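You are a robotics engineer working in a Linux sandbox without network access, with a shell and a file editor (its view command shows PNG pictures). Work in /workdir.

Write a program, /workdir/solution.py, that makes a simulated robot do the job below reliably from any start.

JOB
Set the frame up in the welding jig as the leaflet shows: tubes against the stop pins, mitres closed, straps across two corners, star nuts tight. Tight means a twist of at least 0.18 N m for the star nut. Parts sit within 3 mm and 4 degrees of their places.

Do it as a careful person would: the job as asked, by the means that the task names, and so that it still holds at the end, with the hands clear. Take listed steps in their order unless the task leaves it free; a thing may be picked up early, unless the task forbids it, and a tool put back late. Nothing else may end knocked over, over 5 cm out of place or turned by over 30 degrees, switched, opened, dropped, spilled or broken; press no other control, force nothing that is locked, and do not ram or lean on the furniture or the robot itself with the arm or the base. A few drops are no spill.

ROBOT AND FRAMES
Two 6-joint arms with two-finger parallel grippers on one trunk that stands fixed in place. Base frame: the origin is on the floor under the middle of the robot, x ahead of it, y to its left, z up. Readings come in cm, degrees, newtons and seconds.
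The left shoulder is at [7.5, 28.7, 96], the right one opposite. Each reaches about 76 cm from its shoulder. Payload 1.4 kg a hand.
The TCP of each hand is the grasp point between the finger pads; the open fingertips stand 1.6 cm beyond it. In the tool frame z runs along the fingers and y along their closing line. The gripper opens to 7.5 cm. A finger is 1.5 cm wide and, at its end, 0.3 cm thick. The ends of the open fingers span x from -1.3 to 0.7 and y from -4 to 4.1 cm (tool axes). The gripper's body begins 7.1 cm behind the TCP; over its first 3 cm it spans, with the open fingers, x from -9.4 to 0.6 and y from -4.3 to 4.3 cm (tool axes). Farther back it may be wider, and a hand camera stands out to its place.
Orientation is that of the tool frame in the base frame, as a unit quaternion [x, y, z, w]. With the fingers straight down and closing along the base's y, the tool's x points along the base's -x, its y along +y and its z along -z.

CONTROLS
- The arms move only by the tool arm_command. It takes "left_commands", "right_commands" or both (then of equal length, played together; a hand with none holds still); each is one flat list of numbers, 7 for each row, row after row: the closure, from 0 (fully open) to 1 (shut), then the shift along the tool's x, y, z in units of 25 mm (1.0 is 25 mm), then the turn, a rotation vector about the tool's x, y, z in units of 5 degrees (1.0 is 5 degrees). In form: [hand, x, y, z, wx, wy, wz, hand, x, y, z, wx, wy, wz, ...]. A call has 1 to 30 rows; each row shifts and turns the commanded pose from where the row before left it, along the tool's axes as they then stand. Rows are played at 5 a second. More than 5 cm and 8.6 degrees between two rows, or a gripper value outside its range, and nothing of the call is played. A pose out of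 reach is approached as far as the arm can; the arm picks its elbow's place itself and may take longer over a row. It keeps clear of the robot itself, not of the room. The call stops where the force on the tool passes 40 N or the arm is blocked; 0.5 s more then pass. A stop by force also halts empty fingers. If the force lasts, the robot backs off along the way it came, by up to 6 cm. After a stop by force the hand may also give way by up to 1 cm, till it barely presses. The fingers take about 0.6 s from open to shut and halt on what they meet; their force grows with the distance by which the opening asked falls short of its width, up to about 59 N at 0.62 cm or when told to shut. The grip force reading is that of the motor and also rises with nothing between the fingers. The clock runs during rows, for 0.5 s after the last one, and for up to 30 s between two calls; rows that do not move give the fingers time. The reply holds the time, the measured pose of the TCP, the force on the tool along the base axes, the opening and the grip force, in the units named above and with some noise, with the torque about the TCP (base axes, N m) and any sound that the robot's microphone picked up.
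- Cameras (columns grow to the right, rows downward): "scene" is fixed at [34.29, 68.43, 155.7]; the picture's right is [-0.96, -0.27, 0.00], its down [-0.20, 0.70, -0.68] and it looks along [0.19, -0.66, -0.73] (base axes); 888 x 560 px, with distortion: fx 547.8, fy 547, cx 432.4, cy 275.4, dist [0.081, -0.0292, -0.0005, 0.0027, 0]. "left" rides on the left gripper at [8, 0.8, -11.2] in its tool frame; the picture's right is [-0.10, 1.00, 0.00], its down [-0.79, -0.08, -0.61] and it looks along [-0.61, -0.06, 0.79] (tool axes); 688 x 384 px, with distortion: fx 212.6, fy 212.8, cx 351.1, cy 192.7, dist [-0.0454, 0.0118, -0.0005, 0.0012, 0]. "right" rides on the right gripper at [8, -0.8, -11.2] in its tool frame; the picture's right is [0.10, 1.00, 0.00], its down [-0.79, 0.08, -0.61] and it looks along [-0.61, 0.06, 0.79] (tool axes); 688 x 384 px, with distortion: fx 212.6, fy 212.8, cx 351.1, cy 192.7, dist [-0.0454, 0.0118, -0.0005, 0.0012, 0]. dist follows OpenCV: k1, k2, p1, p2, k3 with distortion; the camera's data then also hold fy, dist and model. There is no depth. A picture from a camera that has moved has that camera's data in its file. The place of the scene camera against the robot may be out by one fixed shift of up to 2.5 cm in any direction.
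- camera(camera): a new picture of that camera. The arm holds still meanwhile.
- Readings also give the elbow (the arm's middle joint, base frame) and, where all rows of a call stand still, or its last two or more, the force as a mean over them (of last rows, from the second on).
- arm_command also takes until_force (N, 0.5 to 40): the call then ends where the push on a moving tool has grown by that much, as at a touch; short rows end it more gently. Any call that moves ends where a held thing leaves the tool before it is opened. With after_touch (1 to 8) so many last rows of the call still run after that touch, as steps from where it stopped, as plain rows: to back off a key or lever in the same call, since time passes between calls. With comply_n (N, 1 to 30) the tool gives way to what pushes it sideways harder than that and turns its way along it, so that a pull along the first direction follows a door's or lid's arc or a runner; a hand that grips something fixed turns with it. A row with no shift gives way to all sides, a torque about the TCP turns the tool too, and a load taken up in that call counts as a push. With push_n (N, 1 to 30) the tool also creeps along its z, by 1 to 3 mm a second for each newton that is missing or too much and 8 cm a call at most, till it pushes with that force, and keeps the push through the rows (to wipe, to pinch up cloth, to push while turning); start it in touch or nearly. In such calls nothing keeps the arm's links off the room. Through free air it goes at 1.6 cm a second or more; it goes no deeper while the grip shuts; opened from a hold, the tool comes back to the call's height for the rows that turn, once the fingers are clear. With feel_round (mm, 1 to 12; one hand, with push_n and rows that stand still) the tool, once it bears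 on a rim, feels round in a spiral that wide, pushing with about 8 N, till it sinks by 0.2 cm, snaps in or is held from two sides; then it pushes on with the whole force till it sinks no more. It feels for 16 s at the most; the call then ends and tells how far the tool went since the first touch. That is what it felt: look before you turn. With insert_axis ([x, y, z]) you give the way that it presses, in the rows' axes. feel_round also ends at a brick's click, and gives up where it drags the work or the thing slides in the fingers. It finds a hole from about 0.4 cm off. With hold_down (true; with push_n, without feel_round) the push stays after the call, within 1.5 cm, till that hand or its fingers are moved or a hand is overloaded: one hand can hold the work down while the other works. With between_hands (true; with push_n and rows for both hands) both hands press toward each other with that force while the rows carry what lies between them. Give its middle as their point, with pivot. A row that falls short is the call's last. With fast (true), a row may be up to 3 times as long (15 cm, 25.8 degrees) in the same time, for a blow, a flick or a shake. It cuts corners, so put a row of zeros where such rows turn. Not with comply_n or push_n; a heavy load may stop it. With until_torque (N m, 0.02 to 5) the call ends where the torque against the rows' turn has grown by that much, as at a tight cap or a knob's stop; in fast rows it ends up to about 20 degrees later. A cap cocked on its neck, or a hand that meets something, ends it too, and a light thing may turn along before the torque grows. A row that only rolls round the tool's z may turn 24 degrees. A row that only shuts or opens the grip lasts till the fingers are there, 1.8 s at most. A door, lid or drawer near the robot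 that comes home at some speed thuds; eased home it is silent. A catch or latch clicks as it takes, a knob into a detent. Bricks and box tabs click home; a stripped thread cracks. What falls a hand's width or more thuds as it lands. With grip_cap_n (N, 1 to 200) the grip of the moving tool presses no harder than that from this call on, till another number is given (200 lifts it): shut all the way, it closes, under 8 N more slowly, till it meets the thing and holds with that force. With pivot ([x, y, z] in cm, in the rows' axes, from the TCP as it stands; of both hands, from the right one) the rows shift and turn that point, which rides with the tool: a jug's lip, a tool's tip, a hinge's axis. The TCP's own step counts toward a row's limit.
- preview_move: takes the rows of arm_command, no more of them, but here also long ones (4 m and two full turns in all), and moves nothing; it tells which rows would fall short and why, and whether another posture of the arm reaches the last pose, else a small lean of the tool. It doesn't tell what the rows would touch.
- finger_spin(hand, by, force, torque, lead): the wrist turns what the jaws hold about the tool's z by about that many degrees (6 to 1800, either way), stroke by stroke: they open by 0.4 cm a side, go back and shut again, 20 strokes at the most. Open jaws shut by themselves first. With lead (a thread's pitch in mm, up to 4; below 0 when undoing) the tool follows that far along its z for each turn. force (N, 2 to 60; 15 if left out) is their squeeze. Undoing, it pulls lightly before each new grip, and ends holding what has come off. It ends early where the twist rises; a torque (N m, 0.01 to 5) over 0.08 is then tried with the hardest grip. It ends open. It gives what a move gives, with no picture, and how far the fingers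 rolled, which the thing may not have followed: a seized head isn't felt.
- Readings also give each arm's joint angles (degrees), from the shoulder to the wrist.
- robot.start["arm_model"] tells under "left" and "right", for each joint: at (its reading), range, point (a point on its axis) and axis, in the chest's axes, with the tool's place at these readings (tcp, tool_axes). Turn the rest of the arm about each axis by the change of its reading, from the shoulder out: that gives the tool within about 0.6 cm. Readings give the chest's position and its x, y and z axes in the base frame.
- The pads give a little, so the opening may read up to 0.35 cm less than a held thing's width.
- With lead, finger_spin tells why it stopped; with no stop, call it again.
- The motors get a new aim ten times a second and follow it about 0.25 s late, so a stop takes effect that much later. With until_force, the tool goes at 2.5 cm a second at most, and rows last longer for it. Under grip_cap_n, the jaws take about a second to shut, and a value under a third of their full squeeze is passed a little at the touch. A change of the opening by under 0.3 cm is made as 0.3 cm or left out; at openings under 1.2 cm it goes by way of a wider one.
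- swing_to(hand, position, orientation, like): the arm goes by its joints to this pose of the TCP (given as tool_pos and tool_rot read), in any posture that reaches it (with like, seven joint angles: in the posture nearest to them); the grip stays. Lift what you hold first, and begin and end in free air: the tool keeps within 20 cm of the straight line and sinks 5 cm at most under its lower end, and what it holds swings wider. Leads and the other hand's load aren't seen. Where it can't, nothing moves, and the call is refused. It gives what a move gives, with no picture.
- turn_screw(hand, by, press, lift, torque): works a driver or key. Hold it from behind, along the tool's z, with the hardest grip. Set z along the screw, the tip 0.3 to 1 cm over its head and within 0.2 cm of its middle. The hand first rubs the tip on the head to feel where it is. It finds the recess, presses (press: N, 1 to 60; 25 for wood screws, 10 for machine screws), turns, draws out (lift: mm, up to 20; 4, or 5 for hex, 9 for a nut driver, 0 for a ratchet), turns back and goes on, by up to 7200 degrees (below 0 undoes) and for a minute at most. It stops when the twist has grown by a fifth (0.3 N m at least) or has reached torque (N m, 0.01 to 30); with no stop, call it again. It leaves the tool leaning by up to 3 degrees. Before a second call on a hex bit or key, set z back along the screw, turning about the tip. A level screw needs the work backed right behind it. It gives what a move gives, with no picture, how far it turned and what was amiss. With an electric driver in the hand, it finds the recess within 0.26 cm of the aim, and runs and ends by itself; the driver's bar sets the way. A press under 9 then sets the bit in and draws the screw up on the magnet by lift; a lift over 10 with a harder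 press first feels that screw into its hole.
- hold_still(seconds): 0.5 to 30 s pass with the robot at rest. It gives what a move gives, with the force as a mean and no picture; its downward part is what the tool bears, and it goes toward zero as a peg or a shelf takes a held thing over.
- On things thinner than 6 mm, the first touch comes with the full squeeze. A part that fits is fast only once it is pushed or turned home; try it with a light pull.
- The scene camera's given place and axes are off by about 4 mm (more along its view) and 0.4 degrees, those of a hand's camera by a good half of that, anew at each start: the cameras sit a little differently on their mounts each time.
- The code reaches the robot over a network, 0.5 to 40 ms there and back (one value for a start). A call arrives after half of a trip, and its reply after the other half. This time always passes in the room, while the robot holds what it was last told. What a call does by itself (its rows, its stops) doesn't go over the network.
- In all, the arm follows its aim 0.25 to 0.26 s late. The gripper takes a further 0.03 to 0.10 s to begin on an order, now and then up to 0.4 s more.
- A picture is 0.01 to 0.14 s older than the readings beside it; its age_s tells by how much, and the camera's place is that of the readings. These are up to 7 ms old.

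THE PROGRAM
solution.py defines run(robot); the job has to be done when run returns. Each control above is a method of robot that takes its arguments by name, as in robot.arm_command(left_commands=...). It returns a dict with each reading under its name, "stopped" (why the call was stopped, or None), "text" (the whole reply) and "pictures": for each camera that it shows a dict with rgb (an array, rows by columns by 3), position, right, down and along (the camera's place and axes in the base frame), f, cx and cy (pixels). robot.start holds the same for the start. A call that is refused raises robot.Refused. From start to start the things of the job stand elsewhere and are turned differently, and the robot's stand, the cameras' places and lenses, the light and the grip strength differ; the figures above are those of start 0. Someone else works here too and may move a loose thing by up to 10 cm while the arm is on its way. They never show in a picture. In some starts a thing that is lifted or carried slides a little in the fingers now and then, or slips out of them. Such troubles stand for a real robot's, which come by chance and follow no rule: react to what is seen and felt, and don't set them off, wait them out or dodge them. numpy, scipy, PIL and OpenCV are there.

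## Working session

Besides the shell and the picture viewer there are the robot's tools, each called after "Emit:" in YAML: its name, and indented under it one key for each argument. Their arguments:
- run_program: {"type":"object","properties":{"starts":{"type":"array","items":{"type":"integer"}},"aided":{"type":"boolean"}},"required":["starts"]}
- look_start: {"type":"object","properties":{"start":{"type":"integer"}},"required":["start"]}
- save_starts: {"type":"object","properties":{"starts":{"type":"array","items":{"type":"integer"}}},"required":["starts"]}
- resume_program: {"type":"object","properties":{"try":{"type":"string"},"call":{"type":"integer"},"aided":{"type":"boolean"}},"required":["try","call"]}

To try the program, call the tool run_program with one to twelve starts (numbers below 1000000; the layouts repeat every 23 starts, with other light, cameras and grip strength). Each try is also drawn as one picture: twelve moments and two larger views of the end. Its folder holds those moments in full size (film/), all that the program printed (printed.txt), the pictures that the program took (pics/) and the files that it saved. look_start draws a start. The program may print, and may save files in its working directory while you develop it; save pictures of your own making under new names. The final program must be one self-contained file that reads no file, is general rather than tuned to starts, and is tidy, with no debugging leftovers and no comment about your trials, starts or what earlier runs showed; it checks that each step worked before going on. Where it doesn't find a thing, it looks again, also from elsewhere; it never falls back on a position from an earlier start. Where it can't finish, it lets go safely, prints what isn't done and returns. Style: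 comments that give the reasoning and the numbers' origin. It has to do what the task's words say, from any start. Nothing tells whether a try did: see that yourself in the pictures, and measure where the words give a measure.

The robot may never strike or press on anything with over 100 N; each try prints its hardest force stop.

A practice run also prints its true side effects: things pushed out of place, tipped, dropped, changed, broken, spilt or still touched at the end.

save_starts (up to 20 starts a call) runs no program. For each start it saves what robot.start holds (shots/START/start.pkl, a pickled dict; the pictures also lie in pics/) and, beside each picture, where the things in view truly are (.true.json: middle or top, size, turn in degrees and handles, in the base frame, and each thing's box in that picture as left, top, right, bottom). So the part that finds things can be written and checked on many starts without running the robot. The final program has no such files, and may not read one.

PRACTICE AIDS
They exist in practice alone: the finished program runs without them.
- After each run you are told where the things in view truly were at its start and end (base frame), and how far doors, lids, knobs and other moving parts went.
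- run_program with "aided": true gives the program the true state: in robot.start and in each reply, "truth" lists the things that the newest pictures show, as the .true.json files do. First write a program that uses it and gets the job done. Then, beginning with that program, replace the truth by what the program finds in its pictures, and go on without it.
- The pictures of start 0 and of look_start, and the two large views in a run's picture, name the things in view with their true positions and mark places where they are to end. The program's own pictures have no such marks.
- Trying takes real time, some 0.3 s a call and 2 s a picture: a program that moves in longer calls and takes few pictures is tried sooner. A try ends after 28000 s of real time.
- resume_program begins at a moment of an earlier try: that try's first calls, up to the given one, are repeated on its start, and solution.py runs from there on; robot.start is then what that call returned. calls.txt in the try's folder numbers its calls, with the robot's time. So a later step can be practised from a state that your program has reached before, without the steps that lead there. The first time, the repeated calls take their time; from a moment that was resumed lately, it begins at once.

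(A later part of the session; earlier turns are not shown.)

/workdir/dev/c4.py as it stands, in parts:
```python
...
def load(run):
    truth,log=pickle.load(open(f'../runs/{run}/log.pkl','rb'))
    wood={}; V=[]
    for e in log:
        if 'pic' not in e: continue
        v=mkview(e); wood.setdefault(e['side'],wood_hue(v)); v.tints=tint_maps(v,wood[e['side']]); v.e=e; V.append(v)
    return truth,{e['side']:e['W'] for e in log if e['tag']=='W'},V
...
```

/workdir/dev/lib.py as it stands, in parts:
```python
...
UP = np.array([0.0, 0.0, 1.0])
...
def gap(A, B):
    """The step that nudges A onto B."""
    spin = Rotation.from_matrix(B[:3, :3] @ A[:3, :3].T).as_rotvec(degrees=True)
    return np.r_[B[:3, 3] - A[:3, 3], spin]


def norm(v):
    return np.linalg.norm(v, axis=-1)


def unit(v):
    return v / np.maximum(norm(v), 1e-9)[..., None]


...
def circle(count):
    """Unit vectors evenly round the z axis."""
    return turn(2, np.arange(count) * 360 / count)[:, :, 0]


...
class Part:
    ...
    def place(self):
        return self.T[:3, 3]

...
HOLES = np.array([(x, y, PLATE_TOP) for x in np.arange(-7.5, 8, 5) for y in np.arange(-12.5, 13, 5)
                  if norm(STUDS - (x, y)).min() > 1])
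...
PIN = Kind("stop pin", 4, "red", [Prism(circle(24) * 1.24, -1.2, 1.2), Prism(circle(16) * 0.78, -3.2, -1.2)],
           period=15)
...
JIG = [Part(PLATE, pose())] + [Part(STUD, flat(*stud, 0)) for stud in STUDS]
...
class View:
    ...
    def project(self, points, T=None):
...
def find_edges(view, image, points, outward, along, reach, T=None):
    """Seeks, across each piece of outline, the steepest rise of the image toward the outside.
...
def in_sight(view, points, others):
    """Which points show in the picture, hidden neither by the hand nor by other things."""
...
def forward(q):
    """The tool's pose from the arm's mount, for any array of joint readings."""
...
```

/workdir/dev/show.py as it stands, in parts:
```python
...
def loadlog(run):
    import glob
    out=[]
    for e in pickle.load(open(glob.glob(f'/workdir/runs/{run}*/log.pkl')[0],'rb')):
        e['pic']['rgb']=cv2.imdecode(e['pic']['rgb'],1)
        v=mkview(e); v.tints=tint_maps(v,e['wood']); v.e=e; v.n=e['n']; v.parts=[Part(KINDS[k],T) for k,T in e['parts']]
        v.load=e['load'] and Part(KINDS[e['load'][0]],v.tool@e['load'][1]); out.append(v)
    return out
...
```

View /tmp/a.png

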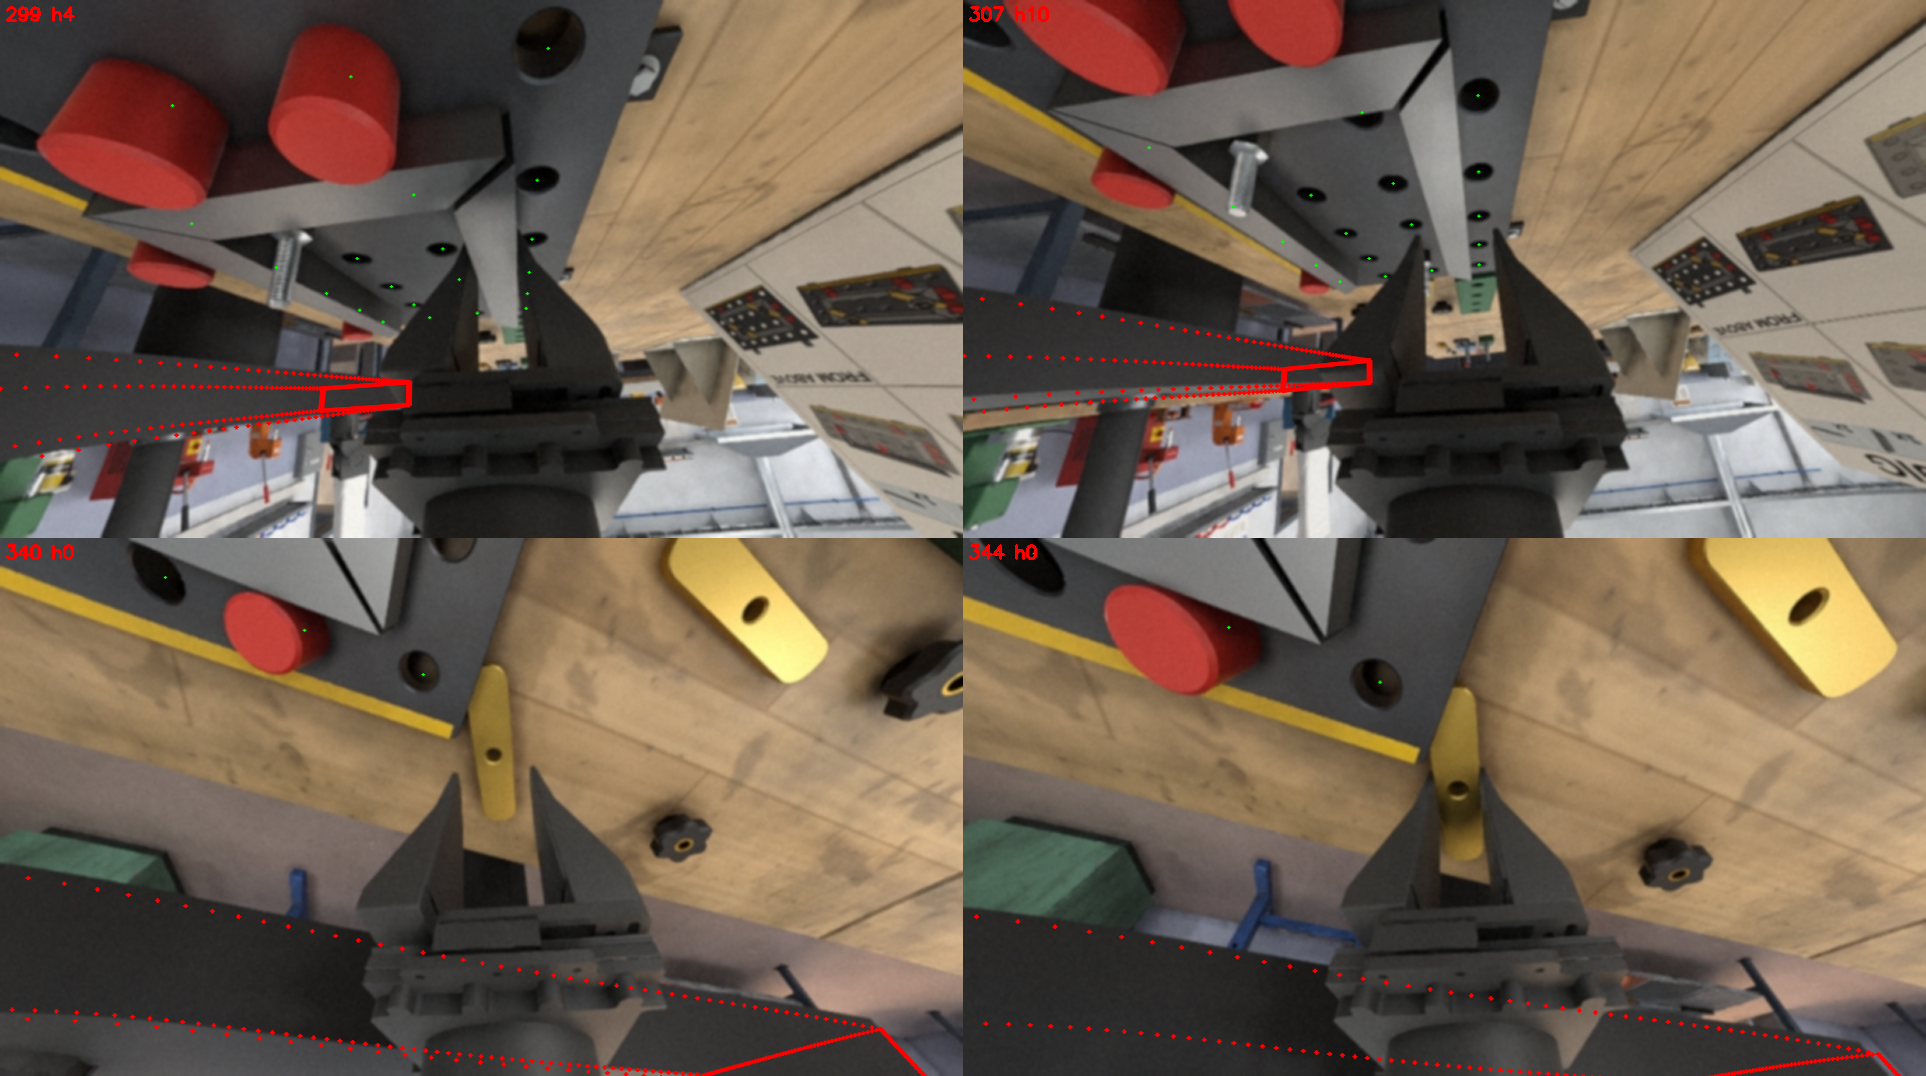

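```bash
cd /workdir/dev && cat e6.py e7.py e8.py e9.py | cut -c1-220; for r in 009 010 011 012; do echo == $r; head -50 ../runs/${r}_*/printed.txt | cut -c1-200; done
```

```text
import pickle
def go(a,q1):
    q0=a.q
    s=np.linspace(0,1,41); P=[forward(q0+(q1-q0)*t) for t in s]
    g=np.array([gap(A,B) for A,B in zip(P,P[1:])])
    n=int(np.ceil(max(norm(g[:,:3]).max()*40/3.2,norm(g[:,3:]).max()*40/6.4,1)))+1
    s=np.arange(1,n+1)/n; s=0.5*s+0.5*s*s*(3-2*s)
    a.follow([q0+(q1-q0)*t for t in s])
def run(robot):
    np.set_printoptions(suppress=True,precision=2,linewidth=200)
    a=Arm(robot,'left'); log=[]; rng=np.random.default_rng(0)
    a.swing(np.array([45,5,92,75,0,0.]))
    def rec(tag):
        log.append((tag,backward(a.aim),a.q.copy(),a.reply['left_contact_force'],a.reply['clock']))
    for p,yaw,lean in (((44,14,88),0,0),((58,20,88),-10,30)):
        q0=backward(inverse(a.mount)@pose(pointing(yaw,lean,-10),p))
        go(a,q0); rec('go')
        for k in range(3): a.send([q0]); rec('hold')
        aim=q0.copy()
        # all joints together: ramp up, down in small steps
        for d in [0.15]*9+[-0.15]*16+[0.15]*7:
            aim=aim+d*np.array([1,1,1,1,1,1]); a.send([aim]); rec('ramp')
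        for k in range(12):
            aim=q0+rng.normal(0,1.0,6); a.send([aim]); rec('jump')
            a.send([aim]); rec('hold')
            if k%3==0: a.send([aim]*8); rec('long')
    pickle.dump(log,open('log.pkl','wb'))


import pickle
def go(a,q1):
    q0=a.q
    s=np.linspace(0,1,41); P=[forward(q0+(q1-q0)*t) for t in s]
    g=np.array([gap(A,B) for A,B in zip(P,P[1:])])
    n=int(np.ceil(max(norm(g[:,:3]).max()*40/3.2,norm(g[:,3:]).max()*40/6.4,1)))+1
    s=np.arange(1,n+1)/n; s=0.5*s+0.5*s*s*(3-2*s)
    a.follow([q0+(q1-q0)*t for t in s])
def run(robot):
    a=Arm(robot,'left'); log=[]; rng=np.random.default_rng(0)
    a.swing(np.array([45,5,92,75,0,0.]))
    def rec(tag):
        log.append((tag,backward(a.aim),a.q.copy(),a.reply['left_contact_force'],a.reply['clock']))
    def raw(rows):
        for r in rows: a.aim=a.aim@nudged(pose(),np.array(r)*(2.5,2.5,2.5,5,5,5))
        a.note(robot.arm_command(left_commands=np.ravel([[0,*r] for r in rows]).tolist()))
    q0=backward(inverse(a.mount)@pose(pointing(0,0,0),(46,14,90)))
    go(a,q0); rec('go')
    for k in range(14): raw([[0,0,0.01,0,0,0],[0,0,-0.01,0,0,0]]*5); rec('wig')
    for k in range(16): raw([[0,0,0.02,0,0,0]]*4); rec('slow')
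    for k in range(14): raw([[0,0,-0.2,0,0,0]]); rec('up5')
    for k in range(14): raw([[0,0,0.2,0,0,0]]); rec('dn5')
    for k in range(14): raw([[0.01,0,0,0,0,0]]*8); rec('xslow')
    for k in range(8): raw([[0,0,-1,0,0,0]]); rec('up25'); raw([[0,0,1,0,0,0]]); rec('dn25')
    for k in range(8): raw([[0,0,-.1,0,0,0]]*10); rec('upS'); raw([[0,0,.1,0,0,0]]*10); rec('dnS')
    pickle.dump(log,open('log.pkl','wb'))


import pickle
def fol(a,path,g=0.5):
    a.follow(path); miss=path[-1]-a.q
    a.aim=forward(backward(a.aim)-g*miss)
def go(a,q1):
    q0=a.q
    s=np.linspace(0,1,41); P=[forward(q0+(q1-q0)*t) for t in s]
    g=np.array([gap(A,B) for A,B in zip(P,P[1:])])
    n=int(np.ceil(max(norm(g[:,:3]).max()*40/3.2,norm(g[:,3:]).max()*40/6.4,1)))+1
    s=np.arange(1,n+1)/n; s=0.5*s+0.5*s*s*(3-2*s)
    fol(a,[q0+(q1-q0)*t for t in s])
def run(robot):
    a=Arm(robot,'left'); rng=np.random.default_rng(0)
    a.swing(np.array([45,5,92,75,0,0.]))
    F=lambda v:' '.join(f'{x:5.2f}' for x in v)
    res={}
    for k in range(18):
        lean=(0,15,35)[k//3%3]
        while True:
            T=inverse(a.mount)@pose(pointing(rng.uniform(-60,30),lean,-15),(rng.uniform(40,50)+lean*.3,rng.uniform(0,25),84))
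            if joint_room(backward(T))>4 and joint_room(backward(shifted(T,(0,0,5))))>4: break
        go(a,backward(shifted(T,(0,0,5)))); e0=gap(forward(a.q),shifted(T,(0,0,5)))
        go(a,backward(T)); E=[e0,gap(forward(a.q),T)]
        mode=k%3
        for i in range(5):
            e=gap(forward(a.q),T)
            if mode==0: fol(a,[backward(T)])
            if mode==1: a.send([backward(nudged(a.aim,0.7*e))])
            if mode==2:
                q=backward(nudged(a.aim,0.6*e)); s=np.sign(backward(T)-a.q)
                a.send([q+0.6*s*TRAIL,q])
            E.append(gap(forward(a.q),T))
        res.setdefault(mode,[]).append(E)
    for m,E in res.items():
        E=np.array(E); print('mode',m)
        print(' xy',F(np.sqrt((E[...,:2]**2).sum(-1).mean(0))),'z',F(np.sqrt((E[...,2]**2).mean(0))),'rot',F(np.sqrt((E[...,3:]**2).sum(-1).mean(0))))
        for e in E: print('   ',F(norm(e[:,:2])),'|',F(e[:,2]))


import pickle
def viewpoint(arm, target, distance, roll=0.0, off=14.0, lean0=0):
    origin = nudged(arm.base, arm.errors[MOUNT])[:3, 3]
    az = heading(np.subtract(target, origin))
    for lean in np.arange(lean0, 70, 3.0):
        R = pointing(az + roll, lean, az)
        T = pose(R, target - R @ (arm.camera[:3, 3] + distance * np.array([-np.sin(off * DEG), 0, np.cos(off * DEG)])))
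        if joint_room(arm.joints(T)) > 4:
            return T
def run(robot):
    np.set_printoptions(suppress=True,precision=2,linewidth=200)
    arms={s:Arm(robot,s) for s in ('left','right')}; log=[]
    truth={}
    for t in robot.start['truth']: truth[(t['name'],tuple(t['centre']))]=t
    class Spy:
        def __init__(s): s.start=robot.start; s.Refused=robot.Refused
        def __getattr__(s,k): return getattr(robot,k)
        def camera(s,camera):
            r=robot.camera(camera=camera); s.last=r['pictures'][camera]; s.truth=r.get('truth',[])
            for t in s.truth: truth[(t['name'],tuple(t['centre']))]=t
            return r
    spy=Spy()
    for a in arms.values(): a.robot=spy
    def look(a,tag,first=False):
        v=a.picture(); T0=a.tool(); ok=a.anchor(v) if first else a.learn(v,HOLES)
        log.append(dict(tag=tag,side=a.side,pic=spy.last,T=v.T,lens=a.lens(),opening=a.opening,ok=ok,truth=spy.truth,holes=getattr(v,'holes',0))); return ok
    parkq=lambda a:np.array([a.sign*45,5,92,75,0,0.])
    go=lambda a,T:a.sweep(a.joints(T))
    for a in arms.values(): a.swing(parkq(a))
    for side,a in arms.items():
        go(a,viewpoint(a,np.array([46,10,76.]),42))
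        if not look(a,'anchor',True): print('NO ANCHOR'); return
        for d,roll,p in ((26,60,(0,0,2.7)),(26,-60,(0,0,2.7))):
            T=viewpoint(a,np.array(p)+(0,4*a.sign,0),d,roll,22)
            go(a,T); look(a,'calib')
        for p,roll in (((-6,30,0),0),((14,28,0),0),((4,34,0),70)) if side=='left' else (((-6,-30,0),0),((14,-24,0),0),((8,-34,0),-70)):
            go(a,viewpoint(a,np.array(p,float),38,roll)); look(a,'survey')
        W=nudged(a.base,a.errors[MOUNT])@inverse(shifted(a.mount,(0.9*a.sign,-0.3,0)))
        for (name,c),t in list(truth.items()):
            if ('tube' in name)!=(side=='left') or 'holder' in name or 'gear' in name or 'leaflet' in name or c[1]<-55: continue
            p=apply(W,c)
            for roll in ((0,60) if t['tilt'] else (0,)):
                T=viewpoint(a,p,21,roll,20)
                if T is None or T[2,3]<7: T=viewpoint(a,p,26,roll,20)
                go(a,T); look(a,name)
        log.append(dict(tag='W',side=side,W=W))
        a.sweep(parkq(a))
    pickle.dump((truth,log),open('log.pkl','wb'))
== 009
 go [ 0.06  0.06 -0.26  0.16  0.46  0.14]
calib left True 19 [ 0.28  0.4   0.26 -0.11 -0.1   0.05]
 go [ 0.01 -0.24  0.38 -0.23 -0.48 -0.49]
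calib left True 17 [ 0.05 -0.08 -0.04 -0.14 -0.16 -0.12]
survey left True 22 [-0.02  0.06 -0.01 -0.21  0.05  0.11]
survey left True 16 [ 0.02 -0.04  0.   -0.09 -0.07 -0.06]
 settle [-0.1  -0.61  0.37 -0.09 -0.18 -0.84] False [ 0.27  0.06  0.43  0.89 -0.54  0.44] 6.700000000000003
long mitred tube left False 0 [-0.01  0.01 -0.01  0.03  0.03  0.  ]
 settle [ 0.4  -0.05  0.65  0.14 -0.92  0.05] False [ 0.25 -0.03  0.41  0.73 -0.33 -0.02] 6.799999999999997
long mitred tube left False 0 [-0.  0. -0.  0.  0. -0.]
 settle [-0.    0.   -0.21  0.05  0.03  0.12] True [-0.06 -0.04 -0.05  0.02  0.27  0.07] 2.5
short mitred tube left False 0 [-0.  0. -0.  0.  0. -0.]
 settle [ 0.19  0.14 -0.16  0.11 -0.09  0.16] False [ 0.17  0.06  0.03 -0.23  0.37  0.38] 6.799999999999997
short mitred tube left False 0 [-0.  0. -0.  0.  0. -0.]
[ 1.09 -2.31  0.31  0.11 -0.67  2.13  0.01  0.37  0.46  1.81  0.54  2.08  0.15  0.25  0.64 -0.4   0.15  0.05  0.03  0.03  0.06  0.05 -0.09 -0.12 -0.04 -0.    0.11 -0.01 -0.   -0.   -0.   -0.    0.
 -0.  ]
 go [ 0.35 -0.53  0.18 -0.04 -0.11 -0.38]
calib right True 17 [ 0.29  0.11 -0.07 -0.67 -0.76 -0.13]
 go [ 0.09  0.13  0.61  0.23 -0.49 -0.13]
calib right True 17 [ 0.08  0.02  0.02 -0.17  0.   -0.05]
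survey right True 22 [-0.07 -0.13 -0.29  0.02  0.37 -0.14]
survey right True 16 [-0.03  0.17 -0.05  0.03  0.08  0.21]
 settle [ 0.14  0.12 -0.02 -0.05  0.08 -0.04] False [ 0.01  0.01  0.03 -1.1   0.65 -0.52] 7.400000000000006
red stop pin right True 12 [ 0.    0.11 -0.07 -0.03  0.03  0.07]
 settle [ 0.17  0.2   0.13  0.09 -0.26  0.02] False [ 0.06  0.08  0.26 -0.71  0.27  0.02] 6.900000000000006
red stop pin right True 9 [-0.01  0.    0.09  0.18 -0.06 -0.09]
 settle [ 0.09  0.22  0.18  0.12 -0.11  0.34] False [ 0.01  0.07 -0.05 -0.92 -0.06  0.07] 6.700000000000017
red stop pin right True 19 [0.01 0.08 0.01 0.05 0.01 0.04]
 settle [ 0.14  0.31 -0.14  0.15  0.07  0.45] False [ 0.05  0.14 -0.01 -0.56  0.45  0.07] 7.0
red stop pin right True 17 [-0.02 -0.   -0.03  0.08  0.02 -0.  ]
no reach corner strap (41.4, -21.3, 74.5)
no reach corner strap (49.4, -19.0, 74.5)
 settle [ 0.04  0.07  0.13 -0.05 -0.11  0.22] False [ 0.01  0.17  0.15 -0.34  0.07  0.09] 6.799999999999983
star nut right True 13 [-0.08  0.01 -0.04 -0.09  0.15  0.04]
 settle [ 0.18  0.11 -0.24  0.03  0.15  0.09] False [ 0.28  0.09  0.28 -0.45  0.16  0.23] 6.900000000000006
star nut right True 15 [ 0.1  -0.05  0.01 -0.07 -0.17 -0.17]
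[ 0.04 -2.95  0.28 -0.1  -0.4   3.41  0.02 -0.01 -0.31 -1.54  1.77  3.16  0.29  0.09  0.5  -0.42  0.04  0.03  0.03  0.02  0.04  0.04 -0.15  0.26  0.08 -0.15 -0.11  0.03 -0.03  0.01 -0.03 -0.07  0.07
  0.08]
== 010
== 011
== 012
mode 0
 xy  0.13  0.18  0.17  0.11  0.13  0.11  0.10 z  0.16  0.15  0.14  0.13  0.11  0.10  0.07 rot  0.35  0.32  0.34  0.27  0.25  0.24  0.24
     0.15  0.24  0.15  0.03  0.04  0.03  0.11 |  0.05 -0.08 -0.10 -0.07  0.09 -0.04  0.10
     0.14  0.10  0.08  0.05  0.16  0.20  0.09 | -0.26  0.01 -0.17 -0.04 -0.05 -0.04  0.04
     0.21  0.32  0.22  0.06  0.15  0.11  0.03 |  0.23 -0.22 -0.09  0.21  0.23  0.11 -0.04
     0.02  0.14  0.24  0.08  0.12  0.12  0.20 | -0.06  0.21 -0.20  0.13 -0.07  0.21  0.10
     0.09  0.01  0.09  0.17  0.19  0.06  0.03 |  0.11 -0.12 -0.08  0.01  0.01  0.01  0.05
     0.03  0.09  0.18  0.16  0.06  0.01  0.04 |  0.12 -0.16 -0.16  0.17  0.02 -0.01 -0.00
mode 1
 xy  0.15  0.19  0.10  0.09  0.11  0.14  0.13 z  0.34  0.26  0.22  0.22  0.20  0.11  0.19 rot  0.46  0.50  0.27  0.31  0.22  0.27  0.34
     0.18  0.34  0.03  0.05  0.06  0.11  0.03 |  0.09  0.33  0.09  0.08  0.07  0.05  0.13
     0.11  0.15  0.07  0.10  0.05  0.12  0.21 |  0.60 -0.07  0.30  0.32  0.30  0.17 -0.41
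     0.12  0.25  0.03  0.14  0.12  0.09  0.06 | -0.37 -0.28 -0.25 -0.29 -0.29 -0.14 -0.07
     0.20  0.04  0.17  0.07  0.20  0.25  0.12 |  0.20 -0.27 -0.26 -0.15 -0.11 -0.12 -0.07
     0.13  0.04  0.06  0.03  0.03  0.08  0.10 | -0.11 -0.17 -0.01  0.08  0.09  0.10  0.10
     0.12  0.15  0.14  0.10  0.08  0.09  0.17 |  0.38 -0.31 -0.27 -0.27 -0.18  0.02 -0.04
mode 2
 xy  0.19  0.19  0.15  0.10  0.17  0.15  0.14 z  0.33  0.33  0.27  0.24  0.22  0.20  0.10 rot  0.45  0.32  0.40  0.24  0.29  0.28  0.26
     0.26  0.12  0.05  0.10  0.01  0.09  0.12 |  0.23 -0.29 -0.28 -0.15 -0.08 -0.07  0.02
     0.11  0.25  0.20  0.04  0.05  0.09  0.06 |  0.37 -0.46 -0.40 -0.10 -0.09  0.07 -0.02
     0.26  0.25  0.16  0.14  0.25  0.25  0.12 |  0.14 -0.09 -0.07  0.43  0.41  0.36  0.16
     0.09  0.07  0.08  0.05  0.12  0.01  0.12 |  0.29 -0.44 -0.38 -0.11 -0.04  0.11  0.12
     0.03  0.05  0.04  0.09  0.22  0.15  0.24 |  0.48 -0.07 -0.08 -0.23 -0.21  0.19  0.16
     0.25  0.26  0.26  0.14  0.19  0.18  0.09 |  0.35 -0.41 -0.19  0.22  0.23  0.21 -0.04
```

```bash
cd /workdir/dev && python3 - <<'E'
from lib import *
import pickle
np.set_printoptions(suppress=True,precision=2,linewidth=200)
log=pickle.load(open('../runs/011_start0/log.pkl','rb'))
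prev=None
for tag,aim,q,F,t in log[:80]:
    print(tag,round(t,1),'q-aim',q-aim,'dq',(q-prev) if prev is not None else '', 'p',gap(forward(aim),forward(q))[:3]); prev=q
E
```

```text
go 6.3 q-aim [ 0.28 -0.4   0.81 -0.23  0.2   0.19] dq  p [-0.12  0.22 -0.02]
wig 8.8 q-aim [ 0.18 -0.4   0.51 -0.13  0.19  0.19] dq [-0.09 -0.   -0.3   0.1  -0.    0.  ] p [-0.07  0.13  0.1 ]
wig 11.3 q-aim [ 0.19 -0.23 -0.41  0.15  0.19  0.19] dq [ 0.    0.18 -0.93  0.28  0.   -0.  ] p [0.15 0.05 0.33]
wig 13.9 q-aim [ 0.13 -0.21 -0.42  0.23  0.18  0.19] dq [-0.06  0.02 -0.    0.08 -0.02  0.  ] p [0.11 0.03 0.33]
wig 16.4 q-aim [ 0.13 -0.2  -0.41  0.24  0.18  0.19] dq [-0.    0.01  0.01  0.01  0.    0.  ] p [0.1  0.03 0.32]
wig 18.9 q-aim [ 0.13 -0.22 -0.39  0.28  0.18  0.1 ] dq [ 0.01 -0.02  0.02  0.04 -0.   -0.1 ] p [0.08 0.03 0.32]
wig 21.4 q-aim [ 0.14 -0.21 -0.37  0.29  0.17  0.1 ] dq [ 0.01  0.01  0.01  0.01 -0.    0.  ] p [0.07 0.04 0.31]
wig 24.0 q-aim [ 0.13 -0.2  -0.36  0.3   0.17  0.1 ] dq [-0.    0.01  0.01  0.01  0.    0.  ] p [0.06 0.04 0.3 ]
wig 26.5 q-aim [ 0.11 -0.19 -0.26  0.29  0.18  0.09] dq [-0.02  0.01  0.1  -0.01  0.01 -0.  ] p [0.02 0.03 0.26]
wig 29.0 q-aim [ 0.11 -0.16  0.03  0.16  0.18  0.09] dq [-0.    0.03  0.29 -0.13 -0.   -0.  ] p [-0.05  0.06  0.12]
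wig 31.6 q-aim [ 0.18 -0.2   0.1   0.15  0.2   0.19] dq [ 0.07 -0.04  0.07 -0.01  0.02  0.1 ] p [-0.05  0.11  0.13]
wig 34.1 q-aim [ 0.09 -0.18  0.02  0.16  0.19  0.09] dq [-0.08  0.02 -0.08  0.01 -0.01 -0.1 ] p [-0.05  0.04  0.14]
wig 36.6 q-aim [ 0.14 -0.2   0.1   0.15  0.17  0.09] dq [ 0.04 -0.01  0.08 -0.01 -0.02  0.  ] p [-0.06  0.08  0.12]
wig 39.1 q-aim [ 0.07 -0.17  0.13  0.06  0.2   0.09] dq [-0.07  0.03  0.02 -0.09  0.02 -0.01] p [-0.05  0.02  0.08]
wig 41.6 q-aim [ 0.14 -0.17  0.12  0.15  0.17  0.1 ] dq [ 0.07 -0.   -0.    0.1  -0.03  0.01] p [-0.07  0.09  0.09]
slow 43.0 q-aim [ 0.08 -0.12 -0.39  0.54  0.2   0.09] dq [-0.06  0.03 -0.03 -0.09  0.02 -0.01] p [-0.04  0.03  0.27]
slow 44.3 q-aim [ 0.11 -0.08 -0.86  0.8   0.18  0.09] dq [ 0.03  0.02  0.01 -0.2  -0.01  0.  ] p [0.03 0.03 0.43]
slow 45.6 q-aim [ 0.09 -0.03 -0.09  0.37  0.19  0.09] dq [-0.02  0.04  1.23 -0.89  0.01 -0.  ] p [-0.1   0.06  0.09]
slow 46.9 q-aim [ 0.1  -0.05 -0.17  0.32  0.19  0.09] dq [ 0.01 -0.02  0.38 -0.51 -0.    0.  ] p [-0.04  0.05  0.13]
slow 48.3 q-aim [ 0.08 -0.02 -0.52  0.55  0.2   0.09] dq [-0.02  0.03  0.1  -0.22  0.01 -0.  ] p [-0.01  0.01  0.25]
slow 49.6 q-aim [ 0.12  0.01 -0.6   0.59  0.18  0.09] dq [ 0.04  0.04  0.36 -0.4  -0.01  0.  ] p [0.02 0.04 0.26]
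slow 50.9 q-aim [ 0.08  0.03 -0.31  0.44  0.19  0.09] dq [-0.03  0.04  0.72 -0.6   0.01 -0.  ] p [-0.05  0.03  0.13]
slow 52.2 q-aim [ 0.05 -0.04 -0.63  0.51  0.17  0.1 ] dq [-0.03 -0.05  0.1  -0.36 -0.03  0.01] p [ 0.06 -0.02  0.3 ]
slow 53.6 q-aim [ 0.11  0.01 -0.71  0.54  0.18  0.09] dq [ 0.05  0.07  0.33 -0.41  0.02 -0.  ] p [0.09 0.01 0.3 ]
slow 54.9 q-aim [ 0.11 -0.03 -0.92  0.78  0.18  0.09] dq [ 0.   -0.01  0.2  -0.2   0.   -0.  ] p [0.09 0.01 0.42]
slow 56.2 q-aim [ 0.13 -0.08 -0.53  0.7   0.18  0.1 ] dq [ 0.02 -0.02  0.78 -0.51 -0.01  0.  ] p [-0.03  0.06  0.31]
slow 57.5 q-aim [ 0.15 -0.04 -0.15  0.31  0.17  0.1 ] dq [ 0.02  0.07  0.77 -0.81 -0.01  0.  ] p [-0.03  0.08  0.11]
slow 58.9 q-aim [ 0.24 -0.16 -0.49  0.47  0.17  0.1 ] dq [ 0.09 -0.08  0.05 -0.26  0.    0.  ] p [0.09 0.11 0.34]
slow 60.2 q-aim [ 0.1  -0.12 -0.88  0.77  0.19  0.09] dq [-0.13  0.09 -0.02 -0.12  0.01 -0.  ] p [ 0.1  -0.    0.47]
slow 61.5 q-aim [ 0.05 -0.15 -0.87  0.66  0.17  0.1 ] dq [-0.06  0.02  0.38 -0.53 -0.02  0.  ] p [ 0.13 -0.06  0.48]
slow 62.8 q-aim [ 0.04 -0.2  -0.91  0.79  0.17  0.1 ] dq [-0.    0.    0.32 -0.28  0.    0.  ] p [ 0.1  -0.05  0.54]
up5 63.5 q-aim [ 0.08 -0.07 -0.28  0.26  0.16  0.1 ] dq [ 0.03  0.   -0.29  0.51 -0.01  0.  ] p [0.03 0.01 0.18]
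up5 64.3 q-aim [ 0.05 -0.01  0.08  0.03  0.17  0.1 ] dq [-0.03 -0.04 -0.59  0.83  0.01 -0.  ] p [-0.05  0.01 -0.02]
up5 65.0 q-aim [ 0.03  0.01 -0.31  0.22  0.18  0.1 ] dq [-0.02 -0.06 -1.4   1.27  0.01 -0.  ] p [ 0.03 -0.04  0.13]
up5 65.7 q-aim [ 0.05  0.01 -0.3   0.2   0.17  0.1 ] dq [ 0.03 -0.04 -1.05  1.07 -0.01  0.  ] p [ 0.04 -0.02  0.12]
up5 66.5 q-aim [ 0.03 -0.03  0.3  -0.17  0.17  0.1 ] dq [-0.02 -0.04 -0.52  0.76  0.    0.  ] p [-0.06 -0.   -0.1 ]
up5 67.2 q-aim [ 0.04 -0.07  0.32 -0.08  0.17  0.09] dq [ 0.   -0.02 -1.16  1.24  0.   -0.  ] p [-0.09  0.01 -0.07]
up5 67.9 q-aim [ 0.04 -0.13 -0.43  0.16  0.17  0.1 ] dq [ 0.01 -0.01 -1.98  1.42 -0.    0.  ] p [ 0.1  -0.05  0.27]
up5 68.6 q-aim [ 0.1  -0.33 -0.12  0.04  0.19  0.09] dq [ 0.06 -0.1  -1.    1.1   0.02 -0.  ] p [0.06 0.01 0.29]
up5 69.3 q-aim [ 0.1  -0.23 -0.52  0.28  0.19  0.09] dq [-0.01  0.24 -1.79  1.48  0.   -0.  ] p [ 0.1  -0.01  0.38]
up5 70.1 q-aim [ 0.03 -0.35  0.43 -0.42  0.18  0.09] dq [-0.07  0.07 -0.52  0.6  -0.01  0.  ] p [ 0.03 -0.04  0.07]
up5 70.8 q-aim [ 0.08 -0.58  0.81 -0.35  0.19  0.09] dq [ 0.06  0.01 -1.19  1.4   0.02 -0.  ] p [-0.1   0.05  0.1 ]
up5 71.6 q-aim [ 0.15 -0.72  0.71 -0.3   0.17  0.1 ] dq [ 0.07  0.16 -1.79  1.44 -0.03  0.01] p [-0.05  0.1   0.24]
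up5 72.3 q-aim [ 0.05 -0.86  0.94 -1.25  0.17  0.1 ] dq [-0.1   0.23 -1.58  0.5  -0.    0.  ] p [ 0.23 -0.08  0.2 ]
up5 73.1 q-aim [ 0.04 -0.85  0.88 -2.81  0.18  0.09] dq [-0.02  0.46 -2.04 -0.03  0.01 -0.  ] p [ 0.86 -0.33  0.12]
dn5 73.8 q-aim [ 0.1  -0.27  0.55 -1.23  0.19  0.09] dq [ 0.07  0.13  1.65  0.04  0.01 -0.  ] p [ 0.33 -0.09 -0.09]
dn5 74.5 q-aim [ 0.1   0.2  -0.12 -0.15  0.19  0.09] dq [ 0.    0.1   1.15 -0.37  0.   -0.  ] p [ 0.1 -0.  -0.1]
dn5 75.2 q-aim [ 0.18  0.49  0.33 -0.21  0.2   0.09] dq [ 0.07 -0.01  2.13 -1.45  0.01  0.  ] p [-0.03  0.1  -0.48]
dn5 76.0 q-aim [ 0.11  0.78 -0.13  0.21  0.18  0.09] dq [-0.07  0.05  1.12 -0.91 -0.01  0.  ] p [-0.08  0.06 -0.49]
dn5 76.7 q-aim [ 0.08  0.62  0.59 -0.27  0.2   0.09] dq [-0.03 -0.34  2.2  -1.77  0.01 -0.  ] p [-0.16  0.07 -0.68]
dn5 77.4 q-aim [ 0.1   0.76  0.2  -0.22  0.19  0.09] dq [ 0.02 -0.01  1.   -1.2  -0.01  0.  ] p [-0.05  0.04 -0.63]
dn5 78.1 q-aim [ 0.04  0.95 -0.35  0.14  0.17  0.09] dq [-0.06  0.1   0.76 -0.85 -0.02  0.  ] p [-0.02 -0.01 -0.53]
dn5 78.8 q-aim [ 0.01  0.73  0.14 -0.06  0.18  0.09] dq [-0.03 -0.28  1.73 -1.38  0.01 -0.  ] p [-0.12  0.   -0.57]
dn5 79.6 q-aim [ 0.05  0.75 -0.03  0.1   0.17  0.1 ] dq [ 0.04 -0.    1.   -0.99 -0.02  0.  ] p [-0.11  0.04 -0.51]
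dn5 80.3 q-aim [ 0.03  0.8  -0.29  0.31  0.18  0.09] dq [-0.02  0.06  0.86 -0.92  0.01 -0.  ] p [-0.11  0.01 -0.44]
dn5 81.0 q-aim [-0.06  0.69 -0.2   0.15  0.17  0.1 ] dq [-0.09 -0.07  1.15 -1.26 -0.    0.  ] p [-0.1  -0.06 -0.4 ]
dn5 81.8 q-aim [-0.05  0.73 -0.23  0.29  0.17  0.1 ] dq [ 0.02  0.11  0.98 -0.94 -0.01 -0.  ] p [-0.15 -0.03 -0.41]
dn5 82.5 q-aim [ 0.05  0.68 -0.31  0.27  0.17  0.1 ] dq [ 0.1   0.05  0.88 -1.08  0.    0.  ] p [-0.08  0.02 -0.35]
dn5 83.2 q-aim [ 0.04  0.54 -0.37  0.31  0.17  0.1 ] dq [-0.01 -0.01  0.86 -1.    0.   -0.  ] p [-0.05  0.   -0.23]
xslow 85.3 q-aim [ 0.08  0.87 -0.03  0.02  0.19  0.17] dq [-0.04 -0.24  1.35 -0.73  0.02 -0.01] p [-0.13  0.06 -0.6 ]
xslow 87.5 q-aim [ 0.11  1.14 -0.58  0.29  0.17  0.16] dq [-0.05 -0.28  0.44 -0.17 -0.02 -0.09] p [-0.02  0.05 -0.57]
xslow 89.6 q-aim [ 0.18  1.25 -0.85  0.34  0.18  0.35] dq [-0.01 -0.43  0.7  -0.38  0.01  0.1 ] p [ 0.08  0.08 -0.55]
xslow 91.7 q-aim [ 0.23  1.46 -1.06  0.41  0.19  0.33] dq [-0.03 -0.33  0.74 -0.35  0.01 -0.11] p [ 0.13  0.1  -0.61]
xslow 93.8 q-aim [ 0.31  1.51 -1.34  0.66  0.19  0.41] dq [-0.   -0.47  0.66 -0.15 -0.    0.  ] p [ 0.17  0.16 -0.52]
xslow 95.9 q-aim [ 0.35  1.38 -1.05  0.54  0.17  0.5 ] dq [-0.05 -0.66  1.21 -0.52 -0.02  0.  ] p [ 0.13  0.21 -0.54]
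xslow 98.1 q-aim [ 0.39  1.78 -1.75  0.73  0.19  0.49] dq [-0.04 -0.11  0.2  -0.2   0.02 -0.1 ] p [ 0.32  0.17 -0.55]
xslow 100.2 q-aim [ 0.42  1.77 -1.72  0.73  0.17  0.58] dq [-0.06 -0.52  0.91 -0.37 -0.02  0.01] p [ 0.32  0.2  -0.54]
xslow 102.3 q-aim [ 0.49  1.92 -1.92  0.85  0.18  0.66] dq [-0.02 -0.35  0.68 -0.26  0.01 -0.01] p [ 0.36  0.24 -0.56]
xslow 104.4 q-aim [ 0.4   1.62 -1.4   0.64  0.17  0.55] dq [-0.17 -0.78  1.37 -0.57 -0.01 -0.2 ] p [ 0.23  0.21 -0.56]
xslow 106.6 q-aim [ 0.47  1.83 -1.92  0.92  0.18  0.64] dq [-0.02 -0.28  0.33 -0.08  0.01 -0.  ] p [ 0.35  0.22 -0.49]
xslow 108.7 q-aim [ 0.47  2.09 -2.1   0.93  0.18  0.63] dq [-0.09 -0.22  0.65 -0.35 -0.   -0.1 ] p [ 0.4   0.2  -0.59]
xslow 110.8 q-aim [ 0.49  2.08 -2.19  0.9   0.17  0.73] dq [-0.08 -0.48  0.73 -0.38 -0.01  0.  ] p [ 0.46  0.2  -0.55]
xslow 112.9 q-aim [ 0.51  2.37 -2.68  1.14  0.19  0.71] dq [-0.07 -0.18  0.32 -0.09  0.03 -0.11] p [ 0.56  0.17 -0.55]
up25 113.7 q-aim [ 0.16  2.36 -1.56  0.44  0.17  0.31] dq [-0.35 -0.94 -3.04  4.39 -0.02 -0.4 ] p [ 0.25 -0.01 -0.99]
dn25 114.4 q-aim [ 0.13  1.53 -3.11  1.23  0.19  0.31] dq [-0.03  0.1   2.6  -4.29  0.01 -0.  ] p [ 0.75 -0.22  0.18]
up25 115.1 q-aim [ 0.15  2.26 -2.07  0.82  0.18  0.31] dq [ 0.03 -0.2  -3.12  4.67 -0.01  0.  ] p [ 0.34 -0.05 -0.71]
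dn25 115.8 q-aim [ 0.22  1.52 -3.29  1.27  0.19  0.31] dq [ 0.07  0.18  2.94 -4.64  0.01  0.  ] p [ 0.84 -0.19  0.26]
up25 116.5 q-aim [ 0.15  2.26 -1.16  0.34  0.18  0.31] dq [-0.07 -0.19 -2.03  4.16 -0.01  0.  ] p [ 0.13  0.03 -1.07]
dn25 117.3 q-aim [ 0.18  1.48 -1.96  0.76  0.16  0.32] dq [ 0.03  0.15  3.36 -4.67 -0.01  0.01] p [ 0.43 -0.05 -0.23]
up25 118.0 q-aim [ 0.18  2.08 -1.    0.19  0.16  0.32] dq [ 0.   -0.33 -3.2   4.52 -0.    0.  ] p [ 0.15  0.05 -1.02]
```

```bash
cd /workdir && cp solution.py /tmp/sol_keep.py && cat > solution.py <<'E'
import os
def run(robot):
    print(os.getcwd(), os.listdir('.'))
    print(os.path.exists('/workdir/shots/11/start.pkl'))
    print(list(robot.start.keys()))
    print(robot.start['text'][:600])
E
```

```text
(no output)
```

Emit:
resume_program:
  try: "024_start11"
  call: 337
  aided: true

```text
start 11: the program ran to its end; ended at 500 s after 0 calls; force stops 0; side effects: none; picture: runs/025_start11/film.png
truly, at the start (base frame, cm): red stop pin middle [59.4, 9.4, 76.2], turned 171.0 degrees; red stop pin middle [62.9, 0.2, 76.2], turned -164.0 degrees; red stop pin middle [48.5, -5.7, 76.7], turned -90.0 degrees; red stop pin middle [58.2, -7.8, 76.2], turned -78.0 degrees; long mitred tube middle [59.6, 54.1, 75.0], turned 155.0 degrees; long mitred tube middle [45.4, 52.0, 75.0], turned -92.0 degrees; short mitred tube middle [30.9, 61.6, 75.0], turned 170.0 degrees; short mitred tube middle [35.6, 48.6, 75.0], turned -62.0 degrees; corner strap middle [30.0, 8.2, 74.5], turned 27.0 degrees; corner strap middle [40.9, 0.0, 74.5], turned -99.0 degrees; star nut middle [28.9, -6.3, 75.0], turned -148.0 degrees; star nut middle [42.0, -10.7, 75.0], turned 4.0 degrees; large gear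 wheel middle [42.5, -67.2, 74.8], turned -90.0 degrees; long gear shaft middle [51.5, -67.8, 78.3], turned -90.0 degrees
truly, at the end (base frame, cm): red stop pin middle [38.5, 38.0, 76.8], turned -159.0 degrees; red stop pin middle [33.5, 33.0, 76.8], turned -118.0 degrees; red stop pin middle [43.5, 38.0, 76.8], turned -78.0 degrees; red stop pin middle [33.5, 18.0, 76.8], turned -108.0 degrees; long mitred tube middle [46.5, 25.4, 77.6], turned 90.0 degrees; long mitred tube middle [35.8, 25.5, 77.6], turned -90.0 degrees; short mitred tube middle [41.2, 15.1, 77.6], turned -1.0 degrees; short mitred tube middle [41.1, 35.7, 77.6], turned -179.0 degrees; corner strap middle [30.0, 8.2, 74.5], turned 27.0 degrees; corner strap middle [40.9, 0.0, 74.5], turned -99.0 degrees; star nut middle [28.9, -6.3, 75.0], turned -148.0 degrees; star nut middle [42.0, -10.7, 75.0], turned 4.0 degrees; stop pin holder middle [48.1, -2.8, 75.2], turned -91.0 degrees; large gear wheel middle [42.5, -67.2, 74.8], turned -90.0 degrees; long gear shaft middle [51.5, -67.8, 78.3], turned -90.0 degrees; welding jig leaflet middle [79.0, 25.3, 87.3], turned -92.0 degrees
/workdir/runs/025_start11 ['.link', 'solution.py', 'printed.txt', 'pics']
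True
['stopped', 'text', 'clock', 'left_tool_pos', 'left_tool_rot', 'left_contact_force', 'left_ft_torque', 'left_opening', 'left_gripper_force', 'left_joint angles', 'left_elbow', 'right_tool_pos', 'right_tool_rot', 'right_contact_force', 'right_ft_torque', 'right_opening', 'right_gripper_force', 'right_joint angles', 'right_elbow', 'chest position', 'chest axes', 'taken', 'truth', 'pictures', 'arm_model']
taken
```

```bash
cd /workdir && ls src runs | tail -40 && cat runs/025_start11/printed.txt | cut -c1-300 && cat src/60_hands.py | head -30
```

```text
runs:
003_start9
004_start0
005_start0
005_start23
006_start9
007_start9
008_start7
009_start0
010_start0
011_start0
012_start0
013_start11
013_start20
013_start6
013_start8
014_start11
015_start11
016_start11
016_start6
017_start6
018_start6
019_start11
020_start11
021_start11
022_start11
023_start11
024_start11
025_start11

src:
00_head.py
10_parts.py
15_hand.py
20_view.py
25_find.py
30_arm.py
40_plan.py
50_bench.py
60_hands.py
/workdir/runs/025_start11 ['.link', 'solution.py', 'printed.txt', 'pics']
True
['stopped', 'text', 'clock', 'left_tool_pos', 'left_tool_rot', 'left_contact_force', 'left_ft_torque', 'left_opening', 'left_gripper_force', 'left_joint angles', 'left_elbow', 'right_tool_pos', 'right_tool_rot', 'right_contact_force', 'right_ft_torque', 'right_opening', 'right_gripper_force', 'right
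taken


# ---------------------------------------------------------------- taking and putting

# Where to try for a hole next: the aim itself a few times, as each try lands about 1 mm
# off at random, then rings round it.
PECKS = np.vstack([np.zeros((3, 3)), 0.12 * circle(6), np.zeros((1, 3)), 0.24 * circle(8)])


class Hands(Bench):
    """Takes parts up and puts them down."""

    def sight(self, arm, part):
        """Looks at a part that the hand hovers over; returns it as the hand has to go for it."""
        view = self.look(arm)
        seen = fit_part([view], part, self.others(part))
        print("   sight", part.kind.name, gap(part.T, seen.T), round(seen.apparent[2, 3] - seen.T[2, 3], 2), round(seen.fit, 2), seen.seen)  #DBG
        if seen.fit < 0.35:
            raise Trouble(f"the {part.kind.name} is not where it was")
        part.T = seen.T
        return Part(part.kind, seen.apparent)

    def inspect(self, arm):
        """Measures how the load sits in the fingers."""
        view, load = self.look(arm), arm.load
        if arm.opening < GRIPS[load.kind].width - 0.9:
            raise Trouble(f"the {load.kind.name} has slipped out")
        view.doubt, axes = np.zeros((6, 6)), view.tool[:3, :3]
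        # One picture tells little of depth and tilt, so these stay as gripped while that explains it.
        gripped = Part(load.kind, view.tool @ load.gripped)
```

```bash
cd /workdir/dev && cat > s4.py <<'E'
from show import *
V=loadlog('024')
# fit the pin's shape: pins stand exactly in their holes
rows=[]
for v in V:
    if v.e['holes']<6: continue
    for p in v.parts:
        if p.kind is PIN and abs(p.place[0])<10 and abs(p.place[1])<15 and norm(v.T[:3,3]-p.place)<24:
            c=HOLES[norm(HOLES-p.place).argmin()]; eye=v.T[:3,3]
            others=JIG+[o for o in v.parts if o is not p]+([v.load] if v.load else [])
            d=circle(24); front=((eye-c)*d).sum(1)/norm((eye-c)[:2])
            for cls,r,z,sel in ((0,1.15,2.4,front>0.3),(1,1.2,2.37,front<-0.3),(2,1.24,0,front>0.3)):
                pts=c+d[sel]*r+z*UP; out=d[sel] if cls<2 else -UP+0*d[sel]
                ok=in_sight(v,pts,others)
                if ok.sum()<2: continue
                f,n,rise=find_edges(v,v.rgb,pts[ok],out[ok],np.cross(UP,d[sel][ok]),3)
                m=((f-v.project(pts[ok]))*n).sum(1)
                jr=((v.project(pts[ok]+0.01*d[sel][ok])-v.project(pts[ok]))*n).sum(1)/0.01
                jz=((v.project(pts[ok]+0.01*UP)-v.project(pts[ok]))*n).sum(1)/0.01
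                rows+=[(cls,a,b,c_,r,z) for a,b,c_,w in zip(m,jr,jz,rise) if w>4]
            side=unit(np.cross(UP,eye-c)); a=np.arccos(1.24/norm((eye-c)[:2])); e=unit((eye-c)*(1,1,0))
            for s in (1,-1):
                dd=np.cos(a)*e+s*np.sin(a)*side; pts=c+dd*1.24+np.linspace(0.4,2,5)[:,None]*UP; ok=in_sight(v,pts,others)
                if ok.sum()<2: continue
                pts=pts[ok]; f,n,rise=find_edges(v,v.rgb,pts,dd+0*pts,UP+0*pts,3); m=((f-v.project(pts))*n).sum(1)
                jr=((v.project(pts+0.01*dd)-v.project(pts))*n).sum(1)/0.01
                rows+=[(3,a_,b,0,1.24,0) for a_,b,w in zip(m,jr,rise) if w>4]
R=np.array(rows)
for cls in range(4):
    r=R[R[:,0]==cls]; w=np.ones(len(r))
    for _ in range(8):
        x=np.linalg.lstsq(r[:,2:4]*w[:,None],r[:,1]*w,rcond=None)[0]; e=r[:,1]-r[:,2:4]@x; w=1/(1+(e/0.7)**2)
    print(['top front','top back','bottom front','side'][cls],len(r),'r,z',r[0,4:6]+x,'sd px',np.median(abs(e))*1.5)
E
python3 s4.py
```

```text
top front 396 r,z [1.23 2.36] sd px 0.7387452674836531
top back 378 r,z [1.22 2.44] sd px 0.4669111573843451
bottom front 422 r,z [1.23 0.11] sd px 0.4788933810916983
side 420 r,z [1.24 0.  ] sd px 0.6679474870718665
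```

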